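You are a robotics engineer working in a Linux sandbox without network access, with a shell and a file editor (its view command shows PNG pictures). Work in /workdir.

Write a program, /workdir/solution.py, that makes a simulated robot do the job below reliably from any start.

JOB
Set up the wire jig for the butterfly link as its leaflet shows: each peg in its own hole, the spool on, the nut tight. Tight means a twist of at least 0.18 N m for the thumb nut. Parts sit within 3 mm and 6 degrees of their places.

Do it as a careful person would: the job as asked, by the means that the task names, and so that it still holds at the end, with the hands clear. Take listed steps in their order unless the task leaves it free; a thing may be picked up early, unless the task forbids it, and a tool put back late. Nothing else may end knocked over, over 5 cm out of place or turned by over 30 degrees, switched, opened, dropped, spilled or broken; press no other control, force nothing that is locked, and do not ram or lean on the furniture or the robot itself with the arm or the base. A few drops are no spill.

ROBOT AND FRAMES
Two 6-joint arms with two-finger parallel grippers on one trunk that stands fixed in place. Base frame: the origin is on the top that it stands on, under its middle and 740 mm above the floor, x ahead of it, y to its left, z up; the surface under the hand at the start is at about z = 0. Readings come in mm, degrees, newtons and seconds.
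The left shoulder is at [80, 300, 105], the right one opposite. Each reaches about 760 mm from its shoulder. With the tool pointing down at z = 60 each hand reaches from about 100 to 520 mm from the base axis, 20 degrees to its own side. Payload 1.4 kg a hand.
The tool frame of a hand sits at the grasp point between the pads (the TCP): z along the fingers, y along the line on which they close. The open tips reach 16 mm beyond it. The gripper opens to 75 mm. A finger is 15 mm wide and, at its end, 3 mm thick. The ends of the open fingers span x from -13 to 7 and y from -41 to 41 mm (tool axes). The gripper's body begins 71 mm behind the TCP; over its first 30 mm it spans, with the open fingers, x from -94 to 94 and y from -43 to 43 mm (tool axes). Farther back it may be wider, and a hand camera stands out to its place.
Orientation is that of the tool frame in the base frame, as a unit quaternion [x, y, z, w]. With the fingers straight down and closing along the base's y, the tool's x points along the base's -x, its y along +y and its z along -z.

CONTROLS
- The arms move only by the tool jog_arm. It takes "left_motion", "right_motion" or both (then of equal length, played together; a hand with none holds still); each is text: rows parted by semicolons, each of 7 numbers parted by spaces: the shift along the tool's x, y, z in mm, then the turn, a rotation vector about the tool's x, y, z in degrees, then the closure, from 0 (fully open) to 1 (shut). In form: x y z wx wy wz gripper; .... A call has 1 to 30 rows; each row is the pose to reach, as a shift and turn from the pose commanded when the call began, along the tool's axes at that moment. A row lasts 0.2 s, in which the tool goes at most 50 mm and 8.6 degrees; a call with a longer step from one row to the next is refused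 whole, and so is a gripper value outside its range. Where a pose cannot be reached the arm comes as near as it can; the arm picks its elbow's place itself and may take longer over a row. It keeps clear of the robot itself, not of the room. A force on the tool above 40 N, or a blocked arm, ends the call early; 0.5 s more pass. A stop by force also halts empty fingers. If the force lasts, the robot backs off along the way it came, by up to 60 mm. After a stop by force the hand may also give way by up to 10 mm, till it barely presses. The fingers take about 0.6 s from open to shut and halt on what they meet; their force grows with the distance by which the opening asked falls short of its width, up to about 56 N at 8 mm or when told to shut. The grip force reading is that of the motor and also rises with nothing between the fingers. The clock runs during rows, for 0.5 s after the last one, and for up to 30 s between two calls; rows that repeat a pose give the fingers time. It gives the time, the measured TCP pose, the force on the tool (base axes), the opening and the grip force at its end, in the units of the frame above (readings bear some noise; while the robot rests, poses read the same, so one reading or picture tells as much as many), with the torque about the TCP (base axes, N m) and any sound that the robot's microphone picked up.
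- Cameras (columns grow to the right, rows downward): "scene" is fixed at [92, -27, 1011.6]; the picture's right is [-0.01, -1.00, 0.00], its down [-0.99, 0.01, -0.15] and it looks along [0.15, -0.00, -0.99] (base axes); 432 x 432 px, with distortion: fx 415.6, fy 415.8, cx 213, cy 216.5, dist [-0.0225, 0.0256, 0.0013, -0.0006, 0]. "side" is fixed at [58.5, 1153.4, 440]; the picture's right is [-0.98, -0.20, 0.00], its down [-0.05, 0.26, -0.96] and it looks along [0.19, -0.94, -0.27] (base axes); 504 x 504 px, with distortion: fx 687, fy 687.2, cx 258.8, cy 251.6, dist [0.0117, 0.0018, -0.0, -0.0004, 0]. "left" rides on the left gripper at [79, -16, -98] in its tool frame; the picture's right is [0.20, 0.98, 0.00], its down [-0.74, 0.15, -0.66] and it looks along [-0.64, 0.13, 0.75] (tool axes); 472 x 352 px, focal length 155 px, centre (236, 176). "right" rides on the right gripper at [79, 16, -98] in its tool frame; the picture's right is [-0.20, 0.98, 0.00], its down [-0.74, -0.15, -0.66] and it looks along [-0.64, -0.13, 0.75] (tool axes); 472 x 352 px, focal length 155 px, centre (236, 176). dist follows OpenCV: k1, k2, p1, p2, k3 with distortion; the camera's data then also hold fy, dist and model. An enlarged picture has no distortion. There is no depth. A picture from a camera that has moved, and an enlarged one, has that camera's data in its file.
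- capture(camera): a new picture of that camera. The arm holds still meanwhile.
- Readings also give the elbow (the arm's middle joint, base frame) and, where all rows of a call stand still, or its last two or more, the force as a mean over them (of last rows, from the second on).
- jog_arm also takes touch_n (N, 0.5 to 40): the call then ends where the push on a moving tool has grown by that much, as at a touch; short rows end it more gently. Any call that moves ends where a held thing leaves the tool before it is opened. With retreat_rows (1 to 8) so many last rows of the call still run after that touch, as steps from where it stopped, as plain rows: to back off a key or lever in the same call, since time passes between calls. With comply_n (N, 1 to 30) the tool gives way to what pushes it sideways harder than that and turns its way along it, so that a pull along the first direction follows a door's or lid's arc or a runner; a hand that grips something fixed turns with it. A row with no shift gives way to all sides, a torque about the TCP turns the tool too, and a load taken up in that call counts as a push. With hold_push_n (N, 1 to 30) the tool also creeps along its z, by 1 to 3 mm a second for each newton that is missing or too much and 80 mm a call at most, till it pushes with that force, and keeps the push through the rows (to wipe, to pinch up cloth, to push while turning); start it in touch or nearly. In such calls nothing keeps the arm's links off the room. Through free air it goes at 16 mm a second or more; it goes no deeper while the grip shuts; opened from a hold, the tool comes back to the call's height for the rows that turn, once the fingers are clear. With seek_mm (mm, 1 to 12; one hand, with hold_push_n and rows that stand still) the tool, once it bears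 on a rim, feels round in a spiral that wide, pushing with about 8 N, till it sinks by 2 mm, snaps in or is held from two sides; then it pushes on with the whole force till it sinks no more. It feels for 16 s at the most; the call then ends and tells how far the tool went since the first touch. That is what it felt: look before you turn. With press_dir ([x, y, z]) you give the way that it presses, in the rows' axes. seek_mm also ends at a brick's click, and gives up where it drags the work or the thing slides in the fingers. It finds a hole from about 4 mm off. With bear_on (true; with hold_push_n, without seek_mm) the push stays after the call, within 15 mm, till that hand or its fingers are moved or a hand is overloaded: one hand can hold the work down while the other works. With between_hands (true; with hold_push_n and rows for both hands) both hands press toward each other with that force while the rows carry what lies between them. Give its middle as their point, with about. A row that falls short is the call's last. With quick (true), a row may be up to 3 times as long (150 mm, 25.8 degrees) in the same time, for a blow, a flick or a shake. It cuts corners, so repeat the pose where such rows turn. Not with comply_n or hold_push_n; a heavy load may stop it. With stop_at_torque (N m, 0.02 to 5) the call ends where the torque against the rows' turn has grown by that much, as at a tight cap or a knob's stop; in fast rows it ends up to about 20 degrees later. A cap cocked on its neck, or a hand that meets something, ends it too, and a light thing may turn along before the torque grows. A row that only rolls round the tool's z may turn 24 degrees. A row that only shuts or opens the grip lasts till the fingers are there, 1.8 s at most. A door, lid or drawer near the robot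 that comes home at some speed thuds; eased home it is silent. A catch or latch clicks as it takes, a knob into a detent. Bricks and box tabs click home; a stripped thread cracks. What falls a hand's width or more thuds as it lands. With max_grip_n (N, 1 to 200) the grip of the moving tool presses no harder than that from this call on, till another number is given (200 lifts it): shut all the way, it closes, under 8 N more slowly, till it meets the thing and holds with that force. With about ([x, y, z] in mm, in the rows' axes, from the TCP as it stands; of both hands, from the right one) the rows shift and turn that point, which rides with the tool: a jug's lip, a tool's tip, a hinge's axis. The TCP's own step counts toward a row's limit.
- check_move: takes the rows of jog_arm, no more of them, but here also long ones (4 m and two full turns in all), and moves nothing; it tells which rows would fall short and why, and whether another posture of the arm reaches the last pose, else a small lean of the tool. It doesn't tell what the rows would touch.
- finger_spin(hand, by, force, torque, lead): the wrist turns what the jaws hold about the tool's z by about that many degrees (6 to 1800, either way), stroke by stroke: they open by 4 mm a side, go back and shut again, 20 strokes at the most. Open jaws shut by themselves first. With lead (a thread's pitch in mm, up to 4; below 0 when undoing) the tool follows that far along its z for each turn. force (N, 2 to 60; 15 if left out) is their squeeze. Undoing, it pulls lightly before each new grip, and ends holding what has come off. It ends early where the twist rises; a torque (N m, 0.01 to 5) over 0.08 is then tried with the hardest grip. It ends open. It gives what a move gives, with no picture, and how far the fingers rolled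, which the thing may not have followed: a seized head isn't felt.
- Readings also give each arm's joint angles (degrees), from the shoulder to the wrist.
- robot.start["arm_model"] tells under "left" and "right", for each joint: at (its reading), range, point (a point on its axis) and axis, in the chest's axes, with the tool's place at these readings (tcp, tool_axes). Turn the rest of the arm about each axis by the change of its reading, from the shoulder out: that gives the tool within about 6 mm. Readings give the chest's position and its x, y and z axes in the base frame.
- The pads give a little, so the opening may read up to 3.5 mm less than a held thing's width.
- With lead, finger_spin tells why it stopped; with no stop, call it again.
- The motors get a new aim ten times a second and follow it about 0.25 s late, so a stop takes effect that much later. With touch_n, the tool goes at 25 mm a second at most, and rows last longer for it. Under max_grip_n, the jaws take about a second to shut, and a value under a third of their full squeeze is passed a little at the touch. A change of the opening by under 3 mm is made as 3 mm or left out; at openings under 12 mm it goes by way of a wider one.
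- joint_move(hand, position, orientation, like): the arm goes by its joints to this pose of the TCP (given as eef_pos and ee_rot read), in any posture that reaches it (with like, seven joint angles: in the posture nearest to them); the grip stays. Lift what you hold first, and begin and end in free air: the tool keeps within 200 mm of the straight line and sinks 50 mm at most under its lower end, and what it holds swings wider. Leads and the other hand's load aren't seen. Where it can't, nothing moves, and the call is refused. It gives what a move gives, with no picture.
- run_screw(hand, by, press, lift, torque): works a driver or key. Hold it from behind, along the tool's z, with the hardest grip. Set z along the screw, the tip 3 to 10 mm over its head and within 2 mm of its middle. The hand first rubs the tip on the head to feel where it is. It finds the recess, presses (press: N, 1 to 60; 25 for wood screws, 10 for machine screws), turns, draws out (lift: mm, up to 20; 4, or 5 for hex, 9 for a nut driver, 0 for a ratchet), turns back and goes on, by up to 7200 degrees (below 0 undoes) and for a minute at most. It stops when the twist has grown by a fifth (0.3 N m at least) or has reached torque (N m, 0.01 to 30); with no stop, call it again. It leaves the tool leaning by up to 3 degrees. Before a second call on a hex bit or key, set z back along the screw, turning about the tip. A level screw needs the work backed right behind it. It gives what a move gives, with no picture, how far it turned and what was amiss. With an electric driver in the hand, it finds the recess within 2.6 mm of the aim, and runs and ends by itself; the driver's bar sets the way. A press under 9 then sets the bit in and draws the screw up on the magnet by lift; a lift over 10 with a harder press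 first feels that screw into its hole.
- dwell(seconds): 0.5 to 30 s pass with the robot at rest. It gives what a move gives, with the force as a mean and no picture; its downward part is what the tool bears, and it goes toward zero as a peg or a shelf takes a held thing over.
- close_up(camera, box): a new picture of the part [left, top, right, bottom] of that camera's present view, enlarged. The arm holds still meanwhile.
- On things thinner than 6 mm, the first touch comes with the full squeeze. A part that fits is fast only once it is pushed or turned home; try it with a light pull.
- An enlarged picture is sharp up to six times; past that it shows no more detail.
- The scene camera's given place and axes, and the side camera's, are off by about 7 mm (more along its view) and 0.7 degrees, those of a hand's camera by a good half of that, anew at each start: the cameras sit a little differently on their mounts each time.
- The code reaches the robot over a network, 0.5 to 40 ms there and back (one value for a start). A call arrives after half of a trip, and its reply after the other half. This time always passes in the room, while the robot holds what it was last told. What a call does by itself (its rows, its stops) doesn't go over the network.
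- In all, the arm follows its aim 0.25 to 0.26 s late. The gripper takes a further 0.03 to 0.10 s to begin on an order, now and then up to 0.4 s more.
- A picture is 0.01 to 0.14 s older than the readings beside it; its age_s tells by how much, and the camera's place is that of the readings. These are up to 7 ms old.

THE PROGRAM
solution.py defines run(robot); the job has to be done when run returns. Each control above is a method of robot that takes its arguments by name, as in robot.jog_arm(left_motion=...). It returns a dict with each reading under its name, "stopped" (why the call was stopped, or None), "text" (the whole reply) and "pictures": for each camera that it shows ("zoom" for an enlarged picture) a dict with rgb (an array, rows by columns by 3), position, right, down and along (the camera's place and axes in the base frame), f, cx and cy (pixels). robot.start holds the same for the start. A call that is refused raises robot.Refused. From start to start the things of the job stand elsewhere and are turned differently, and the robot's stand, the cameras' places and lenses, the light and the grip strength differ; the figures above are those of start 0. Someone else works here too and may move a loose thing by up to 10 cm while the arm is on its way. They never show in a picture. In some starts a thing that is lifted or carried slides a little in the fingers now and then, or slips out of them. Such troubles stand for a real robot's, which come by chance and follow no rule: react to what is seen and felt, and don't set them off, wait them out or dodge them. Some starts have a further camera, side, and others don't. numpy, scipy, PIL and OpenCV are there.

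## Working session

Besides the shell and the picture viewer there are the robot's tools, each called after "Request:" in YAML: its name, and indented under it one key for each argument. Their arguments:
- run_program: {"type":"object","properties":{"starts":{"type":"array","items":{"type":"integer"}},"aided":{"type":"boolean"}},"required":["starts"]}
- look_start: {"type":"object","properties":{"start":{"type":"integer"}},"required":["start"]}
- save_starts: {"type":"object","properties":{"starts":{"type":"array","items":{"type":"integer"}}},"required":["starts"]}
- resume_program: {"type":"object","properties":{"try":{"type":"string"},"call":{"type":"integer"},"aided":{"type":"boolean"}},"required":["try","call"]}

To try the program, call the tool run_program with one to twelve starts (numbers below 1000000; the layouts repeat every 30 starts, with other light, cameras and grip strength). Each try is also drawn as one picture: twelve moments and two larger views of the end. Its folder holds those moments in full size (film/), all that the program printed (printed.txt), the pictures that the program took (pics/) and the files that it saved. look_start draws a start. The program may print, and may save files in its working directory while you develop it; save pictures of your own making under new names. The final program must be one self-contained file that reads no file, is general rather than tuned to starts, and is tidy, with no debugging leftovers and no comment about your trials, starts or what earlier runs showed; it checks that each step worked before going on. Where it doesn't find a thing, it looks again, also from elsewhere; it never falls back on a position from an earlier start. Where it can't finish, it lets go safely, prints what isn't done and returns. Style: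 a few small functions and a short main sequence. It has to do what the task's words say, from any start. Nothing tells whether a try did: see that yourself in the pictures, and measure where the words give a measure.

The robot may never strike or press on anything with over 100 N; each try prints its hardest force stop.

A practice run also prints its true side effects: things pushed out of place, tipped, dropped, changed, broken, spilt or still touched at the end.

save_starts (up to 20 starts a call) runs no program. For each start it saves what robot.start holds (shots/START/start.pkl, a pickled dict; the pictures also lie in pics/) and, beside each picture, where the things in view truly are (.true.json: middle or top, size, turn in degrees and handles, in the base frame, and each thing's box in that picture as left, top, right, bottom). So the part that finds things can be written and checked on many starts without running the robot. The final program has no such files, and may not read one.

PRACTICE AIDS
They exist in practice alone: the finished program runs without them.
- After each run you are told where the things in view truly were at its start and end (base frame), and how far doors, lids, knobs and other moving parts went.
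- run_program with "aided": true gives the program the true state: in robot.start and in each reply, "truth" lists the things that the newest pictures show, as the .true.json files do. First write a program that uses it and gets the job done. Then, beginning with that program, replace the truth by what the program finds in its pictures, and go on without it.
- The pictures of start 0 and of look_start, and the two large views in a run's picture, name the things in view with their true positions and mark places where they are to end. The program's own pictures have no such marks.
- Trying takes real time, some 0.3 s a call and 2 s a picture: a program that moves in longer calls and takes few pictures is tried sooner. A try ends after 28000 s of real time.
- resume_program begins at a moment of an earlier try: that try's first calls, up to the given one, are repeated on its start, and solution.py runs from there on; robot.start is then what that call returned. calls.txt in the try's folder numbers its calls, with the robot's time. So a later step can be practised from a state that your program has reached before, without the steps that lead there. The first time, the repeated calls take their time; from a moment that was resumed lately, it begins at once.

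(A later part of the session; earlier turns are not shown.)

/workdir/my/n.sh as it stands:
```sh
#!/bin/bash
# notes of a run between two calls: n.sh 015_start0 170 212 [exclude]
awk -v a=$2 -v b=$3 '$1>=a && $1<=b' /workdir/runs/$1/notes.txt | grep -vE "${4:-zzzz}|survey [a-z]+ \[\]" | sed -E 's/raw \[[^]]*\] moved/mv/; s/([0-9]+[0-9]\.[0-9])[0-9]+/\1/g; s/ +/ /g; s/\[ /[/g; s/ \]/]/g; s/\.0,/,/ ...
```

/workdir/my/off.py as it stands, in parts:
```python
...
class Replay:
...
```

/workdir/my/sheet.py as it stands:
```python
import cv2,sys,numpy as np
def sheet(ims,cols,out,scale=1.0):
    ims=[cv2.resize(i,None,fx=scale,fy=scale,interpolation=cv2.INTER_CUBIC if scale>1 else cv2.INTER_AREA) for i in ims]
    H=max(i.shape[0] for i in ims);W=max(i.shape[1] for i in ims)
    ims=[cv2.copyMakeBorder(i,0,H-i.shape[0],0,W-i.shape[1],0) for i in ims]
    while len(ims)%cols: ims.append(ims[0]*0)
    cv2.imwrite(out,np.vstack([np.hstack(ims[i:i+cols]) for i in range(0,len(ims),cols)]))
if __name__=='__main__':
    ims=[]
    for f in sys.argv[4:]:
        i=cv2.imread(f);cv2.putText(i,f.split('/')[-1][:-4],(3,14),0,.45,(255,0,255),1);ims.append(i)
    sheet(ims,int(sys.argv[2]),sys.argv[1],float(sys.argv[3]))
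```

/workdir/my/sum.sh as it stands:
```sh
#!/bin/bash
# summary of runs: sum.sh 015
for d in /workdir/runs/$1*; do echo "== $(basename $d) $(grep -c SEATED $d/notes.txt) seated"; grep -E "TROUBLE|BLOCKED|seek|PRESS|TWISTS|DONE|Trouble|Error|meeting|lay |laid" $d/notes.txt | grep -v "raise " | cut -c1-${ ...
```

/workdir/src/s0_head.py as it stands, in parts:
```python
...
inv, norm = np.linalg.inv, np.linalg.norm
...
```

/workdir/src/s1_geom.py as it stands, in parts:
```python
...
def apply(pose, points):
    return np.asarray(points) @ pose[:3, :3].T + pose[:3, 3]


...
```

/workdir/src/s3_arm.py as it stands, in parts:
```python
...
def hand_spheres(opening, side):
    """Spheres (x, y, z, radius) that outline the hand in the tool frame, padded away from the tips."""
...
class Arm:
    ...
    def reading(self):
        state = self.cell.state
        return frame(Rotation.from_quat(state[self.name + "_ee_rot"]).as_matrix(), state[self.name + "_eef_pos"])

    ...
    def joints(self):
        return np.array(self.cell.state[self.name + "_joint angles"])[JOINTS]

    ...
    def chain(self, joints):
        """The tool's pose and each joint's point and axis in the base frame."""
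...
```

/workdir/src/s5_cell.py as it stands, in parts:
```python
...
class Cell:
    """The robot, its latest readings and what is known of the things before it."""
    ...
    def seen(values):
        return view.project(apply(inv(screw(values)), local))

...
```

Request:
run_program:
  starts: [4,5,13,16,17,12]

```text
start 4: the program ran to its end; ended at 1968 s after 1967 calls; force stops 0; side effects: none; picture: runs/018_start4/film.png
truly, at the start (base frame, mm): small blue peg middle [248.0, -244.0, 15.0], turned 172.0 degrees; small blue peg middle [256.0, -166.0, 25.0], turned 123.0 degrees; small blue peg middle [366.0, -14.0, 25.0], turned 24.0 degrees; small blue peg middle [126.0, -71.0, 15.0], turned -1.0 degrees; medium red peg middle [404.0, -44.0, 25.0], turned 51.0 degrees; medium red peg middle [509.0, -86.0, 25.0], turned 17.0 degrees; large yellow peg middle [293.0, -282.0, 15.0], turned 107.0 degrees; large yellow peg middle [260.0, 148.0, 25.0], turned -121.0 degrees; copper wire spool middle [228.0, 221.0, 25.0], turned -16.0 degrees; brake collar middle [140.0, 244.0, 13.0], turned 153.0 degrees; thumb nut middle [65.0, 112.0, 17.0], turned -27.0 degrees; short brown ring cone middle [309.0, 451.0, 28.0], turned -50.0 degrees; wire jig leaflet middle [485.0, 171.0, 133.0], turned -50.0 degrees; tall brown ring cone middle [303.0, 505.0, 40.0], turned -50.0 degrees; teal t-shirt middle [612.0, -412.0, 36.0], its own corners (two of the hem, then the upper outer ends) [[666.0, -470.0, 5.0], [614.0, -419.0, 5.0], [656.0, -311.0, 5.0], [588.0, -503.0, 5.0]], the middle of its top edge [576.0, -333.0, 9.0], 20% lying open; white basket middle [621.0, -408.0, 43.0], turned 40.0 degrees
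truly, at the end (base frame, mm): small blue peg middle [198.0, -14.0, 32.0], turned -135.0 degrees; small blue peg middle [274.0, -21.0, 32.0], turned 155.0 degrees; small blue peg middle [267.0, -97.0, 32.0], turned 24.0 degrees; small blue peg middle [246.0, -44.0, 32.0], turned -12.0 degrees; medium red peg middle [207.0, -53.0, 32.0], turned 65.0 degrees; medium red peg middle [230.0, -81.0, 32.0], turned 77.0 degrees; large yellow peg middle [283.0, -60.0, 32.0], turned 121.0 degrees; large yellow peg middle [237.0, -5.0, 32.0], turned -135.0 degrees; copper wire spool middle [179.0, 36.0, 43.0], turned -131.0 degrees; brake collar middle [140.0, 244.0, 13.0], turned 153.0 degrees; thumb nut middle [66.0, 112.0, 17.0], turned -27.0 degrees; short brown ring cone middle [309.0, 451.0, 28.0], turned -50.0 degrees; tall brown ring cone middle [303.0, 505.0, 40.0], turned -50.0 degrees; wire jig leaflet middle [485.0, 171.0, 133.0], turned -50.0 degrees
spool: the spool is not where it was
spool: the jig's holes are not to be seen
collar: the left hand did not get there
collar: the left hand did not get there
collar: the left hand did not get there
collar: the collar is not where it was
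collar: no collar is to be seen
collar: no collar is to be seen
collar: no collar is to be seen
collar: no collar is to be seen
collar: no collar is to be seen
collar: no collar is to be seen
collar: no collar is to be seen
collar: no collar is to be seen
Stopped: the collar could not be fitted.
Not fitted: collar, nut

start 5: the program ran to its end; ended at 1862 s after 1812 calls; force stops 1, the hardest at 48 N; side effects: none; picture: runs/018_start5/film.png
truly, at the start (base frame, mm): small blue peg middle [176.0, -178.0, 15.0], turned -115.0 degrees; small blue peg middle [195.0, -206.0, 15.0], turned -140.0 degrees; small blue peg middle [291.0, 122.0, 25.0], turned -23.0 degrees; small blue peg middle [239.0, -318.0, 7.0], turned -52.0 degrees; medium red peg middle [310.0, 164.0, 25.0], turned 101.0 degrees; medium red peg middle [443.0, -230.0, 15.0], turned 35.0 degrees; large yellow peg middle [345.0, -342.0, 15.0], turned 5.0 degrees; large yellow peg middle [414.0, 11.0, 25.0], turned -141.0 degrees; copper wire spool middle [170.0, 174.0, 25.0], turned -20.0 degrees; brake collar middle [147.0, 82.0, 15.0], turned -146.0 degrees; thumb nut middle [-10.0, 87.0, 7.0], turned 14.0 degrees; short beige ring cone middle [294.0, 509.0, 28.0], turned -55.0 degrees; tall beige ring cone middle [293.0, 563.0, 40.0], turned -55.0 degrees; tall brown ring cone middle [356.0, 472.0, 40.0], turned -55.0 degrees; short brown ring cone middle [357.0, 418.0, 28.0], turned -55.0 degrees; teal t-shirt middle [579.0, -469.0, 36.0], its own corners (two of the hem, then the upper outer ends) [[628.0, -531.0, 5.0], [580.0, -476.0, 5.0], [632.0, -372.0, 5.0], [547.0, -557.0, 5.0]], the middle of its top edge [551.0, -386.0, 9.0], 20% lying open
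truly, at the end (base frame, mm): small blue peg middle [249.0, -69.0, 32.0], turned -99.0 degrees; small blue peg middle [278.0, -48.0, 32.0], turned -114.0 degrees; small blue peg middle [203.0, -35.0, 32.0], turned 22.0 degrees; small blue peg middle [264.0, -124.0, 32.0], turned -11.0 degrees; medium red peg middle [209.0, -74.0, 32.0], turned 72.0 degrees; medium red peg middle [229.0, -104.0, 32.0], turned 5.0 degrees; large yellow peg middle [243.0, -29.0, 32.0], turned 76.0 degrees; large yellow peg middle [284.0, -88.0, 32.0], turned -172.0 degrees; copper wire spool middle [189.0, 18.0, 43.0], turned 55.0 degrees; brake collar middle [189.0, 18.0, 63.0], turned 124.0 degrees; thumb nut middle [-31.0, 64.0, 7.0], turned -103.0 degrees; short beige ring cone middle [294.0, 509.0, 28.0], turned -55.0 degrees; tall beige ring cone middle [293.0, 563.0, 40.0], turned -55.0 degrees; tall brown ring cone middle [356.0, 472.0, 40.0], turned -55.0 degrees; short brown ring cone middle [357.0, 418.0, 28.0], turned -55.0 degrees; wire jig middle [230.0, -42.0, 46.0], turned -55.0 degrees
blue: stopped in row 3 (right hand): the force on the tool passed its limit at 48 N (the readings are from after the stop); the commanded pose is now the measured one
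nut: stopped in row 6 (left hand): the held thing left the tool; the commanded pose is now the measured one
nut: the left hand did not get there
nut: the left hand did not get there
nut: no way to take the nut
nut: no nut is to be seen
nut: it is not clear how the nut lies
nut: no nut is to be seen
nut: no nut is to be seen
nut: no nut is to be seen
nut: no nut is to be seen
nut: no nut is to be seen
nut: no nut is to be seen
Stopped: the nut could not be fitted.
Not fitted: nut

start 13: the program ran to its end; ended at 1217 s after 856 calls; force stops 0; side effects: none; picture: runs/018_start13/film.png
truly, at the start (base frame, mm): small blue peg middle [320.0, -246.0, 15.0], turned -76.0 degrees; small blue peg middle [275.0, -76.0, 18.0], turned -32.0 degrees; small blue peg middle [401.0, 87.0, 25.0], turned -60.0 degrees; small blue peg middle [234.0, -63.0, 25.0], turned 123.0 degrees; medium red peg middle [381.0, -14.0, 25.0], turned 76.0 degrees; medium red peg middle [394.0, -227.0, 10.0], turned -8.0 degrees; large yellow peg middle [282.0, -257.0, 15.0], turned -28.0 degrees; large yellow peg middle [472.0, 181.0, 25.0], turned -48.0 degrees; copper wire spool middle [348.0, 218.0, 25.0], turned 176.0 degrees; brake collar middle [335.0, 323.0, 9.0], turned 177.0 degrees; thumb nut middle [195.0, 211.0, 17.0], turned -33.0 degrees; teal t-shirt middle [407.0, -490.0, 36.0], its own corners (two of the hem, then the upper outer ends) [[421.0, -568.0, 5.0], [405.0, -497.0, 5.0], [500.0, -430.0, 5.0], [337.0, -553.0, 5.0]], the middle of its top edge [421.0, -404.0, 9.0], 20% lying open; white basket middle [417.0, -492.0, 43.0], turned 6.0 degrees; short brown ring cone middle [629.0, 397.0, 28.0], turned -84.0 degrees; wire jig middle [300.0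, 51.0, 46.0], turned -84.0 degrees; wire jig leaflet middle [619.0, 79.0, 133.0], turned -84.0 degrees
truly, at the end (base frame, mm): small blue peg middle [281.0, 71.0, 32.0], turned 75.0 degrees; small blue peg middle [292.0, -36.0, 32.0], turned 152.0 degrees; small blue peg middle [340.0, 23.0, 32.0], turned -60.0 degrees; small blue peg middle [304.0, 19.0, 32.0], turned 163.0 degrees; medium red peg middle [266.0, 33.0, 32.0], turned -33.0 degrees; medium red peg middle [270.0, -2.0, 32.0], turned 180.0 degrees; large yellow peg middle [318.0, 57.0, 32.0], turned -77.0 degrees; large yellow peg middle [326.0, -14.0, 32.0], turned -32.0 degrees; copper wire spool middle [293.0, 124.0, 43.0], turned -171.0 degrees; brake collar middle [293.0, 124.0, 62.0], turned 11.0 degrees; thumb nut middle [293.0, 124.0, 74.0], turned 62.0 degrees; teal t-shirt middle [407.0, -490.0, 36.0], its own corners (two of the hem, then the upper outer ends) [[421.0, -568.0, 5.0], [405.0, -497.0, 5.0], [500.0, -430.0, 5.0], [337.0, -553.0, 5.0]], the middle of its top edge [421.0, -404.0, 9.0], 20% lying open; white basket middle [417.0, -492.0, 43.0], turned 6.0 degrees; wire jig middle [301.0, 52.0, 46.0], turned -84.0 degrees
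red: the red is not where it was

start 16: the program ran to its end; ended at 1472 s after 1061 calls; force stops 0; side effects: none; picture: runs/018_start16/film.png
truly, at the start (base frame, mm): small blue peg middle [331.0, -311.0, 7.0], turned -166.0 degrees; small blue peg middle [231.0, -254.0, 17.0], turned -75.0 degrees; small blue peg middle [452.0, -169.0, 25.0], turned -6.0 degrees; small blue peg middle [156.0, -90.0, 15.0], turned 20.0 degrees; medium red peg middle [452.0, -112.0, 25.0], turned -128.0 degrees; medium red peg middle [459.0, -226.0, 25.0], turned 153.0 degrees; large yellow peg middle [308.0, -335.0, 15.0], turned -86.0 degrees; large yellow peg middle [441.0, 3.0, 25.0], turned -73.0 degrees; copper wire spool middle [332.0, 128.0, 25.0], turned 35.0 degrees; brake collar middle [138.0, 84.0, 15.0], turned -144.0 degrees; thumb nut middle [129.0, 231.0, 12.0], turned 9.0 degrees; short brown ring cone middle [534.0, 377.0, 28.0], turned -77.0 degrees; short beige ring cone middle [509.0, 484.0, 28.0], turned -77.0 degrees; teal t-shirt middle [423.0, -531.0, 36.0], its own corners (two of the hem, then the upper outer ends) [[445.0, -607.0, 5.0], [421.0, -538.0, 5.0], [507.0, -460.0, 5.0], [361.0, -602.0, 5.0]], the middle of its top edge [426.0, -444.0, 9.0], 20% lying open; white basket middle [432.0, -532.0, 43.0], turned 13.0 degrees; tall beige ring cone middle [527.0, 534.0, 40.0], turned -77.0 degrees
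truly, at the end (base frame, mm): small blue peg middle [253.0, -96.0, 32.0], turned 16.0 degrees; small blue peg middle [228.0, 9.0, 32.0], turned 166.0 degrees; small blue peg middle [293.0, -31.0, 32.0], turned 130.0 degrees; small blue peg middle [258.0, -39.0, 32.0], turned 21.0 degrees; medium red peg middle [228.0, -65.0, 32.0], turned 172.0 degrees; medium red peg middle [219.0, -30.0, 32.0], turned -70.0 degrees; large yellow peg middle [267.0, 0.0, 32.0], turned -38.0 degrees; large yellow peg middle [284.0, -70.0, 32.0], turned -72.0 degrees; copper wire spool middle [234.0, 63.0, 43.0], turned 78.0 degrees; brake collar middle [234.0, 63.0, 62.0], turned -69.0 degrees; thumb nut middle [234.0, 63.0, 74.0], turned 164.0 degrees; teal t-shirt middle [423.0, -531.0, 36.0], its own corners (two of the hem, then the upper outer ends) [[445.0, -607.0, 5.0], [421.0, -538.0, 5.0], [507.0, -460.0, 5.0], [361.0, -602.0, 5.0]], the middle of its top edge [426.0, -444.0, 9.0], 20% lying open; white basket middle [432.0, -532.0, 43.0], turned 13.0 degrees; short beige ring cone middle [509.0, 484.0, 28.0], turned -77.0 degrees; short brown ring cone middle [534.0, 377.0, 28.0], turned -77.0 degrees; tall beige ring cone middle [527.0, 534.0, 40.0], turned -77.0 degrees
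blue: stopped in row 6 (right hand): the held thing left the tool; the commanded pose is now the measured one
blue: the blue is not in the fingers
nut: the left hand did not get there
nut: the left hand did not get there
nut: the left hand did not get there
nut: the nut is not in the fingers

start 17: the program ran to its end; ended at 1094 s after 778 calls; force stops 0; side effects: none; picture: runs/018_start17/film.png
truly, at the start (base frame, mm): small blue peg middle [211.0, -136.0, 25.0], turned 83.0 degrees; small blue peg middle [280.0, -112.0, 18.0], turned -114.0 degrees; small blue peg middle [423.0, 49.0, 25.0], turned -6.0 degrees; small blue peg middle [193.0, -64.0, 25.0], turned 152.0 degrees; medium red peg middle [329.0, -139.0, 29.0], turned -79.0 degrees; medium red peg middle [459.0, -229.0, 15.0], turned -158.0 degrees; large yellow peg middle [247.0, -283.0, 15.0], turned 24.0 degrees; large yellow peg middle [378.0, -5.0, 25.0], turned 90.0 degrees; copper wire spool middle [438.0, -90.0, 25.0], turned -38.0 degrees; brake collar middle [374.0, 280.0, 15.0], turned 81.0 degrees; thumb nut middle [177.0, 183.0, 17.0], turned 44.0 degrees; short brown ring cone middle [565.0, 385.0, 28.0], turned -79.0 degrees; teal t-shirt middle [422.0, -518.0, 36.0], its own corners (two of the hem, then the upper outer ends) [[442.0, -595.0, 5.0], [420.0, -526.0, 5.0], [508.0, -450.0, 5.0], [357.0, -587.0, 5.0]], the middle of its top edge [428.0, -431.0, 9.0], 20% lying open; white basket middle [431.0, -519.0, 43.0], turned 11.0 degrees; wire jig leaflet middle [581.0, 70.0, 133.0], turned -79.0 degrees; green project board middle [318.0, 14.0, 13.0], turned -79.0 degrees
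truly, at the end (base frame, mm): small blue peg middle [310.0, -13.0, 32.0], turned 97.0 degrees; small blue peg middle [268.0, -77.0, 32.0], turned 145.0 degrees; small blue peg middle [247.0, 29.0, 32.0], turned -143.0 degrees; small blue peg middle [275.0, -20.0, 32.0], turned 156.0 degrees; medium red peg middle [243.0, -45.0, 32.0], turned -33.0 degrees; medium red peg middle [236.0, -10.0, 32.0], turned -175.0 degrees; large yellow peg middle [285.0, 19.0, 32.0], turned 53.0 degrees; large yellow peg middle [299.0, -52.0, 32.0], turned -66.0 degrees; copper wire spool middle [255.0, 83.0, 43.0], turned -39.0 degrees; brake collar middle [254.0, 83.0, 62.0], turned -11.0 degrees; thumb nut middle [254.0, 83.0, 74.0], turned 73.0 degrees; teal t-shirt middle [422.0, -518.0, 36.0], its own corners (two of the hem, then the upper outer ends) [[442.0, -595.0, 5.0], [420.0, -526.0, 5.0], [508.0, -450.0, 5.0], [357.0, -587.0, 5.0]], the middle of its top edge [428.0, -431.0, 9.0], 20% lying open; white basket middle [431.0, -519.0, 43.0], turned 11.0 degrees; short beige ring cone middle [543.0, 493.0, 28.0], turned -79.0 degrees
yellow: the yellow is not where it was

start 12: the program ran to its end; ended at 967 s after 702 calls; force stops 0; side effects: none; picture: runs/018_start12/film.png
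truly, at the start (base frame, mm): small blue peg middle [204.0, -150.0, 15.0], turned -37.0 degrees; small blue peg middle [349.0, -276.0, 15.0], turned -21.0 degrees; small blue peg middle [401.0, 28.0, 25.0], turned 46.0 degrees; small blue peg middle [200.0, -55.0, 15.0], turned -64.0 degrees; medium red peg middle [469.0, 57.0, 25.0], turned 91.0 degrees; medium red peg middle [504.0, -193.0, 25.0], turned 62.0 degrees; large yellow peg middle [274.0, -274.0, 25.0], turned -139.0 degrees; large yellow peg middle [417.0, -79.0, 25.0], turned -59.0 degrees; copper wire spool middle [298.0, 210.0, 25.0], turned 7.0 degrees; brake collar middle [170.0, 60.0, 9.0], turned 158.0 degrees; thumb nut middle [140.0, 197.0, 9.0], turned -136.0 degrees; short brown ring cone middle [571.0, 390.0, 28.0], turned -76.0 degrees; teal t-shirt middle [467.0, -519.0, 36.0], its own corners (two of the hem, then the upper outer ends) [[490.0, -595.0, 5.0], [465.0, -526.0, 5.0], [551.0, -447.0, 5.0], [405.0, -591.0, 5.0]], the middle of its top edge [469.0, -432.0, 9.0], 20% lying open; tall brown ring cone middle [589.0, 441.0, 40.0], turned -76.0 degrees; white basket middle [477.0, -520.0, 43.0], turned 14.0 degrees; wire jig leaflet middle [588.0, 109.0, 133.0], turned -77.0 degrees
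truly, at the end (base frame, mm): small blue peg middle [298.0, -28.0, 32.0], turned -21.0 degrees; small blue peg middle [293.0, -85.0, 32.0], turned 114.0 degrees; small blue peg middle [268.0, 20.0, 32.0], turned -77.0 degrees; small blue peg middle [333.0, -20.0, 32.0], turned 47.0 degrees; medium red peg middle [267.0, -54.0, 32.0], turned 91.0 degrees; medium red peg middle [259.0, -20.0, 32.0], turned 107.0 degrees; large yellow peg middle [324.0, -59.0, 32.0], turned 155.0 degrees; large yellow peg middle [307.0, 11.0, 32.0], turned -60.0 degrees; copper wire spool middle [273.0, 73.0, 43.0], turned 7.0 degrees; brake collar middle [273.0, 73.0, 62.0], turned -9.0 degrees; thumb nut middle [273.0, 74.0, 74.0], turned -133.0 degrees; teal t-shirt middle [467.0, -519.0, 36.0], its own corners (two of the hem, then the upper outer ends) [[490.0, -595.0, 5.0], [465.0, -526.0, 5.0], [551.0, -447.0, 5.0], [405.0, -591.0, 5.0]], the middle of its top edge [469.0, -432.0, 9.0], 20% lying open; white basket middle [477.0, -520.0, 43.0], turned 14.0 degrees
```

```bash
cd /workdir; my/sum.sh 018 110 | grep -vE "laid|no (nut|collar) is"; grep TOUCH runs/018*/notes.txt | cut -c10-100
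```

```text
== 018_start12 13 seated
506 lay [-125.   95.   18.] [-0.22  0.13  0.97] 2.03
697 TWISTS 0.33 [0, 0.18, 0.24, 0.27, 0.27, 0.3, 0.29, 0.36, 0.36]
702 DONE
== 018_start13 14 seated
243 lay [-215.  110.   17.] [-0.5  -0.87  0.  ] 2.48
284 meeting 0.87 33.18 [ 57.74 -25.67 135.42] [ 0.62 -0.67  0.42] [ 50.71 -36.8  146.62   1.64  90.92  42.08] 
426 TROUBLE the red is not where it was
477 meeting 0.37 81.30 [ 43.31  24.43 201.51] [-0.98  0.18  0.09] [ 16.14  -4.49 126.16 -10.95  13.39  -2.11] 
544 lay [ 70. 110.  20.] [1. 0. 0.] 1.30
586 meeting 0.99 35.59 [ 43.31 -22.06 138.55] [-0.58 -0.41  0.71] [ 45.77 -22.11 126.    30.09  88.13  77.46] 
851 TWISTS 0.31 [0, 0.02, -0.03, -0.09, -0.06, 0.02, 0.13, 0.27, 0.31, 0.36]
856 DONE
== 018_start16 19 seated
186 meeting 0.99 36.46 [ -5.29  33.65 138.55] [-0.64 -0.31  0.71] [ 47.08 -26.11 127.46  27.34  87.63  79.7 ] 
187 TROUBLE stopped in row 6 (right hand): the held thing left the tool; the commanded pose is now the measure
250 meeting 1.17 37.97 [ -6.04  37.28 138.42] [-0.71 -0.01  0.71] [ 32.   -15.79 121.74  31.65  60.86  68.39] 
334 TROUBLE the blue is not in the fingers
407 meeting 1.02 35.18 [ -5.29  33.69 138.55] [-0.64 -0.31  0.71] [ 47.08 -26.11 127.46  27.34  87.63  79.7 ] 
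752 TROUBLE the left hand did not get there
782 TROUBLE the left hand did not get there
814 TROUBLE the left hand did not get there
856 TROUBLE the nut is not in the fingers
857 lay [-80. 110.  22.] [-0.61  0.35  0.71] 2.68
903 lay [-125.  110.   22.] [0.71 0.   0.71] 2.59
1056 TWISTS 0.33 [0, 0.14, 0.22, 0.28, 0.33, 0.32, 0.4, 0.39]
1061 DONE
== 018_start17 14 seated
216 lay [-20. 110.  17.] [-0.87 -0.5   0.  ] 2.03
260 meeting 0.95 37.59 [ 23.78  12.24 138.42] [ 0.62 -0.34  0.71] [ 30.11 -13.7  121.48  34.56  59.44  68.14] 
355 TROUBLE the yellow is not where it was
412 meeting 0.92 52.36 [  5.21  15.66 135.15] [-0.9  -0.07  0.42] [ 24.44 -21.53 141.34   1.96  44.35  53.57] 
773 TWISTS 0.30 [0, 0.19, 0.22, 0.27, 0.31, 0.34]
778 DONE
== 018_start4 22 seated
364 BLOCKED [ 0.52 -2.05 -0.27]
365 seek [ -0.26   0.6  -10.96] [ 0.14 -0.77  5.5 ]
425 TROUBLE the spool is not where it was
483 TROUBLE the jig's holes are not to be seen
484 lay [-20. 110.  25.] [0. 0. 1.] 0.08
586 TROUBLE the left hand did not get there
624 TROUBLE the left hand did not get there
662 TROUBLE the left hand did not get there
689 TROUBLE the collar is not where it was
1966 TROUBLE final the collar could not be fitted
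== 018_start5 22 seated
248 TROUBLE stopped in row 3 (right hand): the force on the tool passed its limit at 48 N (the readings are fr
297 lay [ 25. 110.  17.] [1. 0. 0.] 1.24
337 meeting 0.94 35.91 [-13.1   71.43 137.65] [-0.77 -0.13  0.62] [ 44.26 -25.41 132.24  23.65  88.58  64.11] 
695 TROUBLE stopped in row 6 (left hand): the held thing left the tool; the commanded pose is now the measured
737 TROUBLE the left hand did not get there
780 TROUBLE the left hand did not get there
810 TROUBLE no way to take the nut
987 TROUBLE it is not clear how the nut lies
1811 TROUBLE final the nut could not be fitted
start5/notes.txt:736 TOUCH [ -1.23  -2.25 -10.54] [ 0.2   0.11 -0.6 ]
start5/notes.txt:779 TOUCH [-1.77 -5.28 -7.65] [-2.21 -1.26  0.6 ]
```

```bash
cd /workdir && cat > my/calls.py <<'E'
# calls.py run a b
exec(open('/workdir/my/off.py').read())
import re
rb=Replay(sys.argv[1])
for a,b in zip(sys.argv[2::2],sys.argv[3::2]):
  for i in range(int(a),int(b)+1):
    nm,k,r=rb.log[i-1]
    if nm=='jog_arm' and not isinstance(r,str):
        h='left' if 'left_motion' in k else 'right'
        ex=re.findall(r'\(row[^)]*\)',r['text'])
        print(i,h[0],np.array(k[h+'_motion'].split(';')[-1].split(),float).round(1).tolist(),r[h+'_eef_pos'],[round(x) for x in r[h+'_joint angles']],'F',r[h+'_ft_force'],r[h+'_moment'],r[h+'_opening'],*ex[:1],'STOP' if r['stopped'] else '')
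E
my/n.sh 018_start5 225 248 "down|stroke|jig [0-9]|survey|jig moved"; python3 my/calls.py 018_start5 236 248 | sed 's/, /,/g'; my/n.sh 018_start4 565 690 "down|stroke|jig [0-9]|survey [^c]|jig moved|still|SEATED";  python3 my/calls.py 018_start4 581 583 619 621 657 659| sed 's/, /,/g'; python3 my/calls.py 018_start16 748 749 779 779 811 811 | sed 's/, /,/g'
```

```text
228 sight blue [230.2 -149.1 7.16] raw 7.77 moved [-0.71 -0.43 0.16] tilt 89.9 turned 0.38 score 1.47
236 sight blue [229.9 -148.5 7.08] raw 6.95 moved [-0.29 0.56 -0.08] tilt 89.8 turned 0.09 score 1.50
247 sight blue [229.5 -147.4 6.89] raw 7.25 moved [-0.41 1.12 -0.19] tilt 90.0 turned 0.30 score 1.61
248 TROUBLE stopped in row 3 (right hand): the force on the tool passed its limit at 48 N (the readings are from after the stop); the commanded pose is now the measured o
237 r [-0.5,1.8,0.7,0.0,0.0,0.0,0.7] [217.4,-331.1,19.0] [-45,-31,0,156,52,74,94] F [-8.6,-1.2,13.9] [-0.16,0.06,-0.1] 18.3 
238 r [-0.2,2.3,-0.3,0.0,0.0,0.0,0.7] [217.6,-331.8,19.2] [-45,-30,0,156,52,74,94] F [-7.8,0.4,12.3] [-0.16,0.07,-0.07] 18.3 
239 r [0.0,2.3,-0.3,-1.7,-0.3,0.5,0.7] [218.2,-331.6,20.4] [-45,-32,0,156,52,74,95] F [-7.8,-0.6,13.9] [-0.11,0.03,-0.05] 18.3 
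240 r [-0.6,1.5,0.5,0.0,0.0,0.0,0.7] [217.9,-331.4,19.6] [-45,-32,0,156,52,74,95] F [-8.4,0.3,11.4] [-0.08,0.09,-0.05] 18.1 
241 r [-0.4,1.8,0.0,0.0,0.0,0.0,0.7] [217.9,-331.8,19.4] [-45,-31,0,156,52,74,95] F [-9.1,1.6,12.8] [-0.12,0.1,-0.06] 18.1 
242 r [2.4,1.7,0.7,0.0,0.0,0.0,0.7] [218.3,-331.2,19.2] [-45,-30,0,156,52,74,95] F [-11.1,0.3,13.5] [-0.17,0.09,-0.12] 18.1 
243 r [2.1,2.0,0.5,0.0,0.0,0.0,0.7] [218.6,-331.0,19.2] [-44,-30,0,155,52,74,96] F [-13.5,-2.2,20.7] [-0.25,0.12,-0.11] 18.0 
244 r [3.0,2.4,0.4,-2.1,0.6,0.5,0.7] [218.8,-330.2,19.1] [-43,-32,0,156,52,74,97] F [-16.5,-4.2,29.0] [-0.35,0.21,-0.11] 18.0 
245 r [1.8,2.1,0.1,0.0,0.0,0.0,0.7] [219.1,-330.0,19.1] [-43,-32,0,156,52,75,98] F [-19.1,-3.0,28.9] [-0.36,0.17,-0.15] 17.9 
246 r [1.7,2.1,0.1,0.0,0.0,0.0,0.7] [219.6,-330.2,19.5] [-42,-31,0,156,52,75,98] F [-19.6,-1.9,27.2] [-0.36,0.17,-0.15] 17.9 
248 r [3.1,1.9,0.6,-1.5,1.0,-0.1,0.7] [218.0,-330.1,19.2] [-42,-32,0,156,53,76,99] F [-4.1,-1.5,7.7] [-0.18,0.02,-0.01] 18.6 STOP
570 held [-0.24 0.19 11.7] mv [0.04 0.01 0.] axis [-0.02 0 -1.] turned 1.03 score 1.72 open 48.8
570 gap [0.74 -0.75 -0.42] [-0.95 -0.51 5.4]
574 plan collar [-255.2 102.2 13.5] 45 left cost 27.5 4.32 hold [-1.19 0 15.6] [0.94 0 -0.34] open 43.0 [51.0 -3.2 130.3 75.5 92.4 -9.88]
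577 sight collar [-261.0 108.9 13.] raw 14.2 moved [-5.8 6.67 -0.5] tilt 40.9 turned 8.58 score 1.78
577 plan collar [-261.0 108.9 13.] 41 left cost 25.8 2.69 hold [-3.97 0 13.7] [0.94 0 -0.34] open 43.0 [42.9 -0.05 130.2 76.6 91.4 -6.89]
580 sight collar [-261.3 107.8 13.] raw 14.5 moved [-0.31 -1.13 0.] tilt 40.6 turned 0.32 score 1.93
586 TROUBLE the left hand did not get there
604 survey collar [([-255,102,14.0],45,0.9),([23,6,43.0],90,0.54),([85,-259,4.0],0,0.39)]
609 plan collar [-255.2 102.2 13.5] 45 left cost 29.5 6.32 hold [-1.19 -0 15.6] [0.94 0 -0.34] open 43.0 [51.0 -3.2 130.3 75.5 92.4 -9.89]
615 sight collar [-260.7 107.9 13.] raw 14.0 moved [-5.47 5.62 -0.5] tilt 41.0 turned 8.59 score 1.88
615 plan collar [-260.7 107.9 13.] 41 left cost 27.9 4.75 hold [-3.97 0 13.7] [0.94 -0 -0.34] open 43.0 [43.2 -0.02 130.1 76.6 91.3 -6.63]
618 sight collar [-261.3 107.0 13.] raw 14.1 moved [-0.63 -0.8 0.] tilt 40.6 turned 0.37 score 1.93
624 TROUBLE the left hand did not get there
642 survey collar [([-255,102,14.0],45,0.9),([23,6,43.0],90,0.54),([85,-259,4.0],0,0.41)]
647 plan collar [-255.2 102.2 13.5] 45 left cost 35.5 12.3 hold [-1.19 -0 15.6] [0.94 0 -0.34] open 43.0 [51.0 -3.2 130.3 75.5 92.4 -9.89]
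653 sight collar [-260.3 107.7 13.] raw 14.0 moved [-5.11 5.51 -0.5] tilt 41.1 turned 8.34 score 1.93
653 plan collar [-260.3 107.7 13.] 41 left cost 33.9 10.7 hold [-3.97 0 13.7] [0.94 0 -0.34] open 43.0 [43.4 -0.1 130.1 76.6 91.3 -6.73]
656 sight collar [-261.4 107.1 13.] raw 14.2 moved [-1.04 -0.65 0.] tilt 40.6 turned 0.52 score 1.95
662 TROUBLE the left hand did not get there
680 survey collar [([-255,102,14.0],45,0.89),([23,6,43.0],90,0.54),([85,-258,4.0],0,0.48)]
685 plan collar [-255.2 102.2 13.5] 45 right cost 43.8 21.8 hold [5.44 0 13.3] [-1 0 0.] open 38.0 [70.1 60.3 33.5 65.8 45.5 -47.7]
689 sight collar [-270.2 105.9 18.7] raw 18.7 moved [-14.9 3.62 5.27] tilt 25.9 turned 20.4 score 0.64
689 TROUBLE the collar is not where it was
581 l [0.0,0.0,0.0,0.0,0.0,0.0,0.4] [139.4,238.6,61.8] [44,0,0,130,76,92,-7] F [-0.8,1.2,-0.4] [0.02,0.02,-0.03] 42.9 
582 l [-8.1,-0.6,20.3,1.2,0.7,-1.2,0.4] [139.4,238.6,61.8] [44,0,0,130,76,92,-7] F [-0.5,0.3,-0.2] [-0.02,0.0,-0.03] 42.9 (row 1: the arm would meet the robot's body; short by 7.0 mm and 1.0 degrees) 
583 l [-8.1,-0.6,20.3,1.2,0.7,-1.2,0.4] [139.4,238.6,61.8] [44,0,0,130,76,92,-7] F [-0.3,0.1,-0.8] [-0.04,-0.01,-0.04] 42.9 (row 1: the arm would meet the robot's body; short by 7.0 mm and 1.0 degrees) 
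619 l [0.0,0.0,0.0,0.0,0.0,0.0,0.4] [139.8,238.9,60.3] [43,0,0,130,76,91,-8] F [-0.9,0.4,0.8] [-0.05,-0.02,-0.03] 42.9 
620 l [-7.6,-1.5,19.3,0.1,0.8,-1.0,0.4] [139.7,239.4,60.2] [43,0,0,130,76,91,-8] F [-0.1,0.0,-0.1] [-0.02,0.02,0.01] 42.9 (row 1: the arm would meet the robot's body; short by 5.0 mm and 0.0 degrees) 
621 l [-8.0,-1.7,19.0,0.1,0.7,-0.9,0.4] [139.5,239.1,60.1] [43,0,0,130,76,91,-8] F [-0.3,-0.4,0.3] [0.03,-0.01,-0.02] 42.9 (row 1: the arm would meet the robot's body; short by 7.0 mm and 0.0 degrees) 
657 l [0.0,0.0,0.0,0.0,0.0,0.0,0.4] [140.1,236.7,60.6] [44,0,0,130,76,91,-8] F [0.0,0.5,0.0] [0.01,-0.01,0.02] 42.9 
658 l [-5.7,-0.4,20.4,0.0,1.4,-1.4,0.4] [138.0,238.5,57.5] [44,1,0,131,75,91,-7] F [-1.3,1.8,1.3] [0.04,0.03,-0.04] 42.9 (row 2: the arm would meet the robot's body; short by 8.0 mm and 1.0 degrees) 
659 l [-7.1,-0.0,16.2,-0.2,0.3,-1.0,0.4] [138.0,238.5,57.4] [44,1,0,131,75,91,-7] F [-0.1,-0.7,0.1] [0.02,-0.01,0.01] 42.9 (row 1: the arm would meet the robot's body; short by 8.0 mm and 1.0 degrees) 
748 l [12.1,0.8,33.7,-1.5,5.7,-0.5,0.5] [118.4,196.8,61.3] [67,-3,0,129,74,93,-6] F [0.1,0.0,1.2] [0.01,0.05,0.0] 39.1 (row 2: the arm would meet the robot's body; short by 11.0 mm and 2.0 degrees) 
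749 l [5.3,-0.1,28.3,-1.2,4.0,-0.4,0.5] [118.4,196.8,61.3] [67,-3,0,129,74,93,-6] F [-0.3,-0.3,0.0] [0.0,0.04,0.0] 39.1 (row 1: the arm would meet the robot's body; short by 9.0 mm and 1.0 degrees) 
779 l [-1.7,-10.7,24.4,-14.5,4.2,12.1,0.5] [125.3,212.7,56.3] [51,-2,0,131,73,86,-10] F [0.3,-0.2,0.5] [-0.02,-0.01,0.01] 39.1 (row 1: the arm would meet the robot's body; short by 6.0 mm and 5.0 degrees) 
811 l [-1.6,-10.4,23.5,-13.6,4.2,10.7,0.5] [125.6,211.8,56.1] [52,-2,0,131,73,86,-10] F [0.3,-0.2,0.8] [0.01,0.03,-0.01] 39.4 (row 1: the arm would meet the robot's body; short by 9.0 mm and 6.0 degrees) 
```

```bash
cd /workdir && cat > my/t.py <<'E'
exec(open('/workdir/my/off.py').read())
import re
for run in sorted(glob.glob('runs/01[578]*')):
    rb=Replay(run[5:]);c=Cell(rb);seen=set();F=[];G=[];out=[]
    for i,(nm,k,r) in enumerate(rb.log):
        if nm=='jog_arm' and not isinstance(r,str):
            c.state=r;a=c.arms['right_motion' in k];tool,P,_=a.chain(a.joints);h=hand_spheres(a.opening,a.side)
            D=norm(apply(a.reading,h[:,:3])[:,None]-np.linspace(P[1],P[2],30),axis=2)-h[:,3:];g=D.min()
            ex=re.findall(r'\(row \d+: ([^;]*)',r['text'])
            if ex:
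                key=tuple((a.joints/10).round())
                if key not in seen: seen.add(key);out.append(f"{i+1} {ex[0][-9:]} g{g:.0f} {h[D.min(1).argmin(),0]:.0f} t{D.min(0).argmin()} {a.joints.round().astype(int).tolist()}")
            else: G.append(g)
            if a.reading[2,3]>115 or (a.reading[2,3]>60 and a.opening>35 and i<600): F.append(r[a.name+'_ft_force'])
    F=np.array(F);print(run[5:],'ok gap',np.sort(G)[:3].round(),'F',np.abs(F[:,2]).max(),np.percentile(np.abs(F[:,2]),95).round(1),*out[:4],sep=' | ')
E
python3 my/t.py | sed 's/, /,/g'
```

```text
015_start0 | ok gap | [52. 52. 52.] | F | 2.4 | 1.7
015_start1 | ok gap | [48. 48. 49.] | F | 2.3 | 1.6
015_start2 | ok gap | [66. 66. 67.] | F | 3.2 | 1.6
015_start3 | ok gap | [57. 57. 61.] | F | 2.5 | 1.4 | 619 other arm g238 -43 t29 [89,23,86,56,124,65]
015_start5 | ok gap | [57. 57. 57.] | F | 1.9 | 1.2
015_start6 | ok gap | [57. 57. 58.] | F | 2.7 | 1.8
015_start7 | ok gap | [53. 54. 54.] | F | 2.3 | 1.6
015_start9 | ok gap | [42. 44. 52.] | F | 2.3 | 1.4
017_start13 | ok gap | [32. 34. 34.] | F | 2.1 | 1.7
017_start16 | ok gap | [54. 54. 55.] | F | 1.8 | 1.4
017_start4 | ok gap | [51. 51. 52.] | F | 3.0 | 2.0
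017_start5 | ok gap | [26. 27. 27.] | F | 11.5 | 1.7 | 788 other arm g162 93 t22 [89,29,76,72,88,10] | 839 other arm g152 93 t23 [87,31,72,75,89,-17] | 1415 ot's body g22 93 t11 [43,-54,130,77,89,-2] | 1535 ot's body g22 93 t11 [47,-55,130,77,90,0]
018_start12 | ok gap | [57. 57. 61.] | F | 2.2 | 1.8
018_start13 | ok gap | [75. 75. 76.] | F | 2.2 | 1.6
018_start16 | ok gap | [21. 21. 22.] | F | 2.4 | 1.7 | 745 ot's body g31 93 t10 [67,-4,128,74,92,-7] | 775 ot's body g23 93 t10 [48,-3,130,74,85,-10] | 778 ot's body g22 93 t9 [51,-2,131,74,86,-10]
018_start17 | ok gap | [50. 50. 55.] | F | 3.1 | 1.5
018_start4 | ok gap | [20. 21. 21.] | F | 2.7 | 1.7 | 582 ot's body g21 93 t10 [44,0,130,76,92,-7]
018_start5 | ok gap | [30. 31. 31.] | F | 2.5 | 1.6 | 726 ot's body g123 -82 t0 [138,-11,140,50,118,-95] | 739 ot's body g130 -82 t0 [139,-7,142,44,120,-95] | 986 ot's body g117 -82 t0 [138,-11,139,52,119,-95]
```

```bash
cd /workdir && my/n.sh 018_start5 675 990 "down|stroke|jig [0-9]|survey [^n]|jig moved|still|SEATED" | grep -vE "survey.*0\.[0-5][0-9]?\)\]$" ; python3 my/calls.py 018_start5 689 695 734 737 778 780 | sed 's/, /,/g'; my/n.sh 018_start4 420 530 "down|stroke|survey [^s]|jig moved|still|SEATED"
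```

```text
675 sight nut [-238.3 -126.3 4.5] raw 7.78 moved [-2.68 2.24 0.] tilt 179.7 turned 0.05 score 1.69
679 sight nut [-237.9 -125.6 4.83] raw 5.04 moved [0.44 0.73 0.33] tilt 179.7 turned 0.11 score 1.56
687 sight nut [-238.9 -127.9 4.81] raw 4.11 moved [-1.05 -2.34 -0.02] tilt 179.7 turned 0.08 score 1.50
692 closing [0.91 1.81 0.64] [0.72 0 0.69]
694 held [10.1 -0.37 21.6] mv [-1.76 -0.37 1.] axis [0.72 0 0.7] turned 0.45 score 1.35 open 12.8
695 TROUBLE stopped in row 6 (left hand): the held thing left the tool; the commanded pose is now the measured one
717 plan nut [-235.9 -154.2 9.5] 0 left cost 22.6 4.82 hold [-0.5 0 13.7] [0.5 -0 -0.87] open 39.4 [138.6 -10.9 139.7 50.3 119.0 -95.0]
724 sight nut [-233.1 -157.4 2.42] raw 2.42 moved [2.76 -3.26 -7.08] tilt 0.13 turned 0.13 score 1.69
724 plan nut [-233.1 -157.4 2.42] 0 left cost 35.8 18.0 hold [-1.49 -0 15.4] [0.5 0 -0.87] open 39.4 [137.9 -9.76 140.0 48.3 118.8 -96.1]
727 sight nut [-233.3 -155.5 9.5] raw 3.05 moved [-0.16 1.99 7.08] tilt 0.15 turned 0.02 score 1.76
727 plan nut [-233.3 -155.5 9.5] 0 left cost 32.7 14.9 hold [0.5 -0 12.] [0.5 -0 -0.87] open 39.4 [137.9 -10.3 139.7 49.4 118.8 -95.6]
730 sight nut [-233.2 -155.0 9.5] raw 3.23 moved [0.11 0.46 0.] tilt 0.15 turned 0.01 score 1.74
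733 sight nut [-234.4 -154.7 9.6] raw 11.1 moved [-1.2 0.27 0.1] tilt 0.09 turned 0.07 score 1.69
736 TOUCH [-1.23 -2.25 -10.5] [0.2 0.11 -0.6]
737 TROUBLE the left hand did not get there
760 plan nut [-235.9 -154.2 9.5] 0 left cost 24.6 6.83 hold [-0.5 0 13.7] [0.5 -0 -0.87] open 39.4 [138.6 -10.9 139.7 50.3 119.0 -95.0]
767 sight nut [-233.7 -157.4 3.21] raw 3.21 moved [2.11 -3.2 -6.29] tilt 9.21 turned 9.21 score 1.45
767 plan nut [-233.7 -157.4 3.21] 9 left cost 44.4 26.6 hold [-1 -0 15.7] [0.5 -0 -0.87] open 34.4 [131.9 -16 140.8 48.3 109.7 -101.4]
770 sight nut [-235.0 -157.8 1.9] raw 1.90 moved [-1.3 -0.46 -1.31] tilt 0.04 turned 9.19 score 1.51
775 sight nut [-235.1 -155.5 1.65] raw 6.13 moved [-0.1 2.3 -0.25] tilt 0.09 turned 0.06 score 1.61
779 TOUCH [-1.77 -5.28 -7.65] [-2.21 -1.26 0.6]
780 TROUBLE the left hand did not get there
803 plan nut [-235.9 -154.2 9.5] 0 left cost 30.6 12.8 hold [-0.5 0 13.7] [0.5 -0 -0.87] open 39.4 [138.6 -10.9 139.7 50.3 119.0 -95.0]
810 sight nut [-233.8 -158.2 3.1] raw 3.10 moved [2.08 -4.06 -6.4] tilt 15.2 turned 15.2 score 1.42
810 TROUBLE no way to take the nut
953 TROUBLE no nut is to be seen
971 plan nut [-235.9 -154.2 9.5] 0 left cost 30.6 12.8 hold [-0.5 0 13.7] [0.5 -0 -0.87] open 39.4 [138.6 -10.9 139.7 50.3 119.0 -95.0]
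978 sight nut [-233.8 -159.1 1.97] raw 1.97 moved [2.07 -4.93 -7.53] tilt 10.6 turned 10.6 score 1.23
978 plan nut [-233.8 -159.1 1.97] 11 left cost 64.9 47.7 hold [-0.25 0 15.9] [0.34 -0 -0.94] open 34.4 [123.6 -14.8 135.9 53.0 97.8 -106.7]
981 sight nut [-237.9 -158.3 1.59] raw 1.59 moved [-4.09 0.83 -0.38] tilt 0.07 turned 10.5 score 1.37
981 plan nut [-237.9 -158.3 1.59] 0 left cost 43.4 26.2 hold [-0.86 -0 15.7] [0.34 0 -0.94] open 39.4 [132.5 -10.9 136.2 52.9 108.7 -101.1]
984 sight nut [-234.2 -155.1 9.5] raw 3.70 moved [3.69 3.15 7.91] tilt 0.02 turned 0.08 score 1.46
984 plan nut [-234.2 -155.1 9.5] 0 left cost 38.3 20.5 hold [0.5 0 12.] [0.5 0 -0.87] open 39.4 [138.2 -10.2 139.7 49.6 119.0 -95.1]
987 sight nut [-233.6 -158.2 2.74] raw 2.74 moved [0.57 -3.12 -6.76] tilt 12.3 turned 12.3 score 1.60
987 TROUBLE it is not clear how the nut lies
689 l [1.0,-0.9,-0.5,0.0,0.0,0.0,0.7] [1.1,97.9,24.3] [119,-40,0,161,21,114,27] F [1.8,0.0,2.0] [0.03,0.02,-0.01] 22.2 
690 l [1.1,0.0,-0.1,0.0,0.0,0.0,0.7] [0.7,98.4,24.1] [120,-40,0,161,21,114,28] F [0.5,-2.0,2.1] [0.01,0.0,0.04] 22.2 
691 l [0.8,0.3,0.1,0.0,0.0,0.0,0.7] [1.0,98.4,24.1] [120,-41,0,161,21,114,28] F [-0.3,-1.2,1.8] [-0.01,0.02,-0.06] 22.2 
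692 l [0.8,0.1,0.1,0.0,0.0,0.0,0.7] [-0.6,99.0,24.3] [120,-41,0,161,21,114,28] F [-0.3,-0.8,2.7] [-0.01,0.02,-0.01] 22.2 
693 l [0.0,0.0,0.0,0.0,0.0,0.0,1.0] [-0.2,98.7,24.1] [120,-41,0,162,21,114,28] F [-1.3,-0.3,4.6] [0.02,-0.04,0.0] 12.8 
695 l [-21.8,-0.1,-20.6,0.0,0.0,0.0,1.0] [1.7,101.4,49.5] [120,-43,0,156,30,114,28] F [0.2,0.2,-1.0] [-0.02,0.01,-0.01] 0.0 STOP
734 l [-0.2,0.5,-0.7,0.0,0.0,0.0,0.5] [-15.8,73.6,28.1] [138,-6,0,144,41,119,-96] F [0.8,0.5,0.1] [-0.01,0.01,0.04] 39.5 
735 l [0.4,0.4,-0.6,0.0,0.0,0.0,0.5] [-16.0,73.3,28.3] [138,-6,0,144,41,119,-96] F [0.8,0.0,-0.8] [0.0,0.01,0.0] 39.5 
736 l [-7.7,1.1,14.0,-0.0,0.1,-0.4,0.5] [-14.1,73.3,23.0] [139,-4,0,145,40,120,-95] F [0.2,-0.1,-0.6] [-0.04,0.0,0.01] 39.5 STOP
737 l [1.0,-0.0,-1.7,0.0,0.0,0.0,0.5] [-14.3,73.1,24.4] [139,-5,0,145,40,120,-95] F [-0.7,-0.2,-1.3] [-0.02,0.03,0.05] 39.5 
778 l [-0.0,-1.3,0.2,0.0,0.0,0.0,0.5] [-15.7,74.1,32.2] [138,-8,0,144,42,118,-96] F [-0.8,-0.5,0.5] [-0.01,0.04,-0.01] 34.5 
779 l [-8.3,1.6,15.1,1.0,1.2,0.1,0.5] [-11.9,75.1,22.8] [139,-5,0,145,40,120,-95] F [-2.3,1.1,0.6] [-0.04,0.06,0.01] 34.5 STOP
780 l [1.0,-0.0,-1.7,0.0,0.0,0.0,0.5] [-12.1,75.1,24.4] [139,-6,0,145,41,120,-95] F [0.3,0.4,-1.6] [0.0,-0.03,0.02] 34.5 
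422 sight spool [-185.6 153.4 25.5] raw 23.6 moved [-3.31 -2.43 0.5] tilt 0.68 turned 0.68 score 1.96
425 sight spool [-190.0 152.3 23.3] raw 23.9 moved [-4.4 -1.16 -2.11] tilt 21.5 turned 22.0 score -0.17
425 TROUBLE the spool is not where it was
440 survey spool [([-194,99,25.0],0,1.53),([-397,31,21.0],15,0.24)]
450 jig 22 [0.17 -0.72 1.33 0.11 0.35 -0.17]
451 plan spool [-194.3 98.9 25.] 0 left cost 1.94 0.15 hold [0.5 -0 12.] [-0 0 -1.] open 63.0 [39.1 -16.6 129.3 65.1 88.6 18.0]
456 sight spool [-195.7 101.3 25.] raw 23.3 moved [-1.42 2.43 0.] tilt 0.52 turned 0.52 score 1.99
459 sight spool [-196.8 101.4 24.6] raw 25.4 moved [-1.05 0.07 -0.35] tilt 0.73 turned 0.22 score 2.12
466 sight spool [-196.8 100.9 24.4] raw 25.4 moved [0.03 -0.47 -0.21] tilt 0.75 turned 0.05 score 2.07
467 closing [0.9 -0.11 -0.23] [0.01 -0 -1.]
469 held [0.81 0.14 11.5] mv [-0.58 0.14 -0.19] axis [0 -0 -1.] turned 0.21 score 1.82 open 49.5
472 held [0.85 0.12 11.5] mv [0.04 -0.01 0.02] axis [0 -0 -1.] turned 0.04 score 1.73 open 49.5
477 jig 5 [-2.07 -0.27 -4.3 0.18 0.83 0.38]
483 TROUBLE the jig's holes are not to be seen
484 lay [-20 110 25.] [0 0 1.] 0.08
496 laid [2.03 -0.22 -1.13]
511 survey spool [([-17,110,25.0],0,1.56)]
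521 jig 21 [0.29 -0.24 1.62 0.14 0.32 -0.16]
522 plan spool [-16.5 110.2 25.] 0 left cost 2.10 0.08 hold [0.5 0 12.] [-0 0 -1.] open 63.0 [45.7 23.3 87.0 67.6 88.7 -5.39]
528 sight spool [-18.5 110.3 25.] raw 23.7 moved [-1.98 0.11 0.] tilt 0.50 turned 0.50 score 1.92
```

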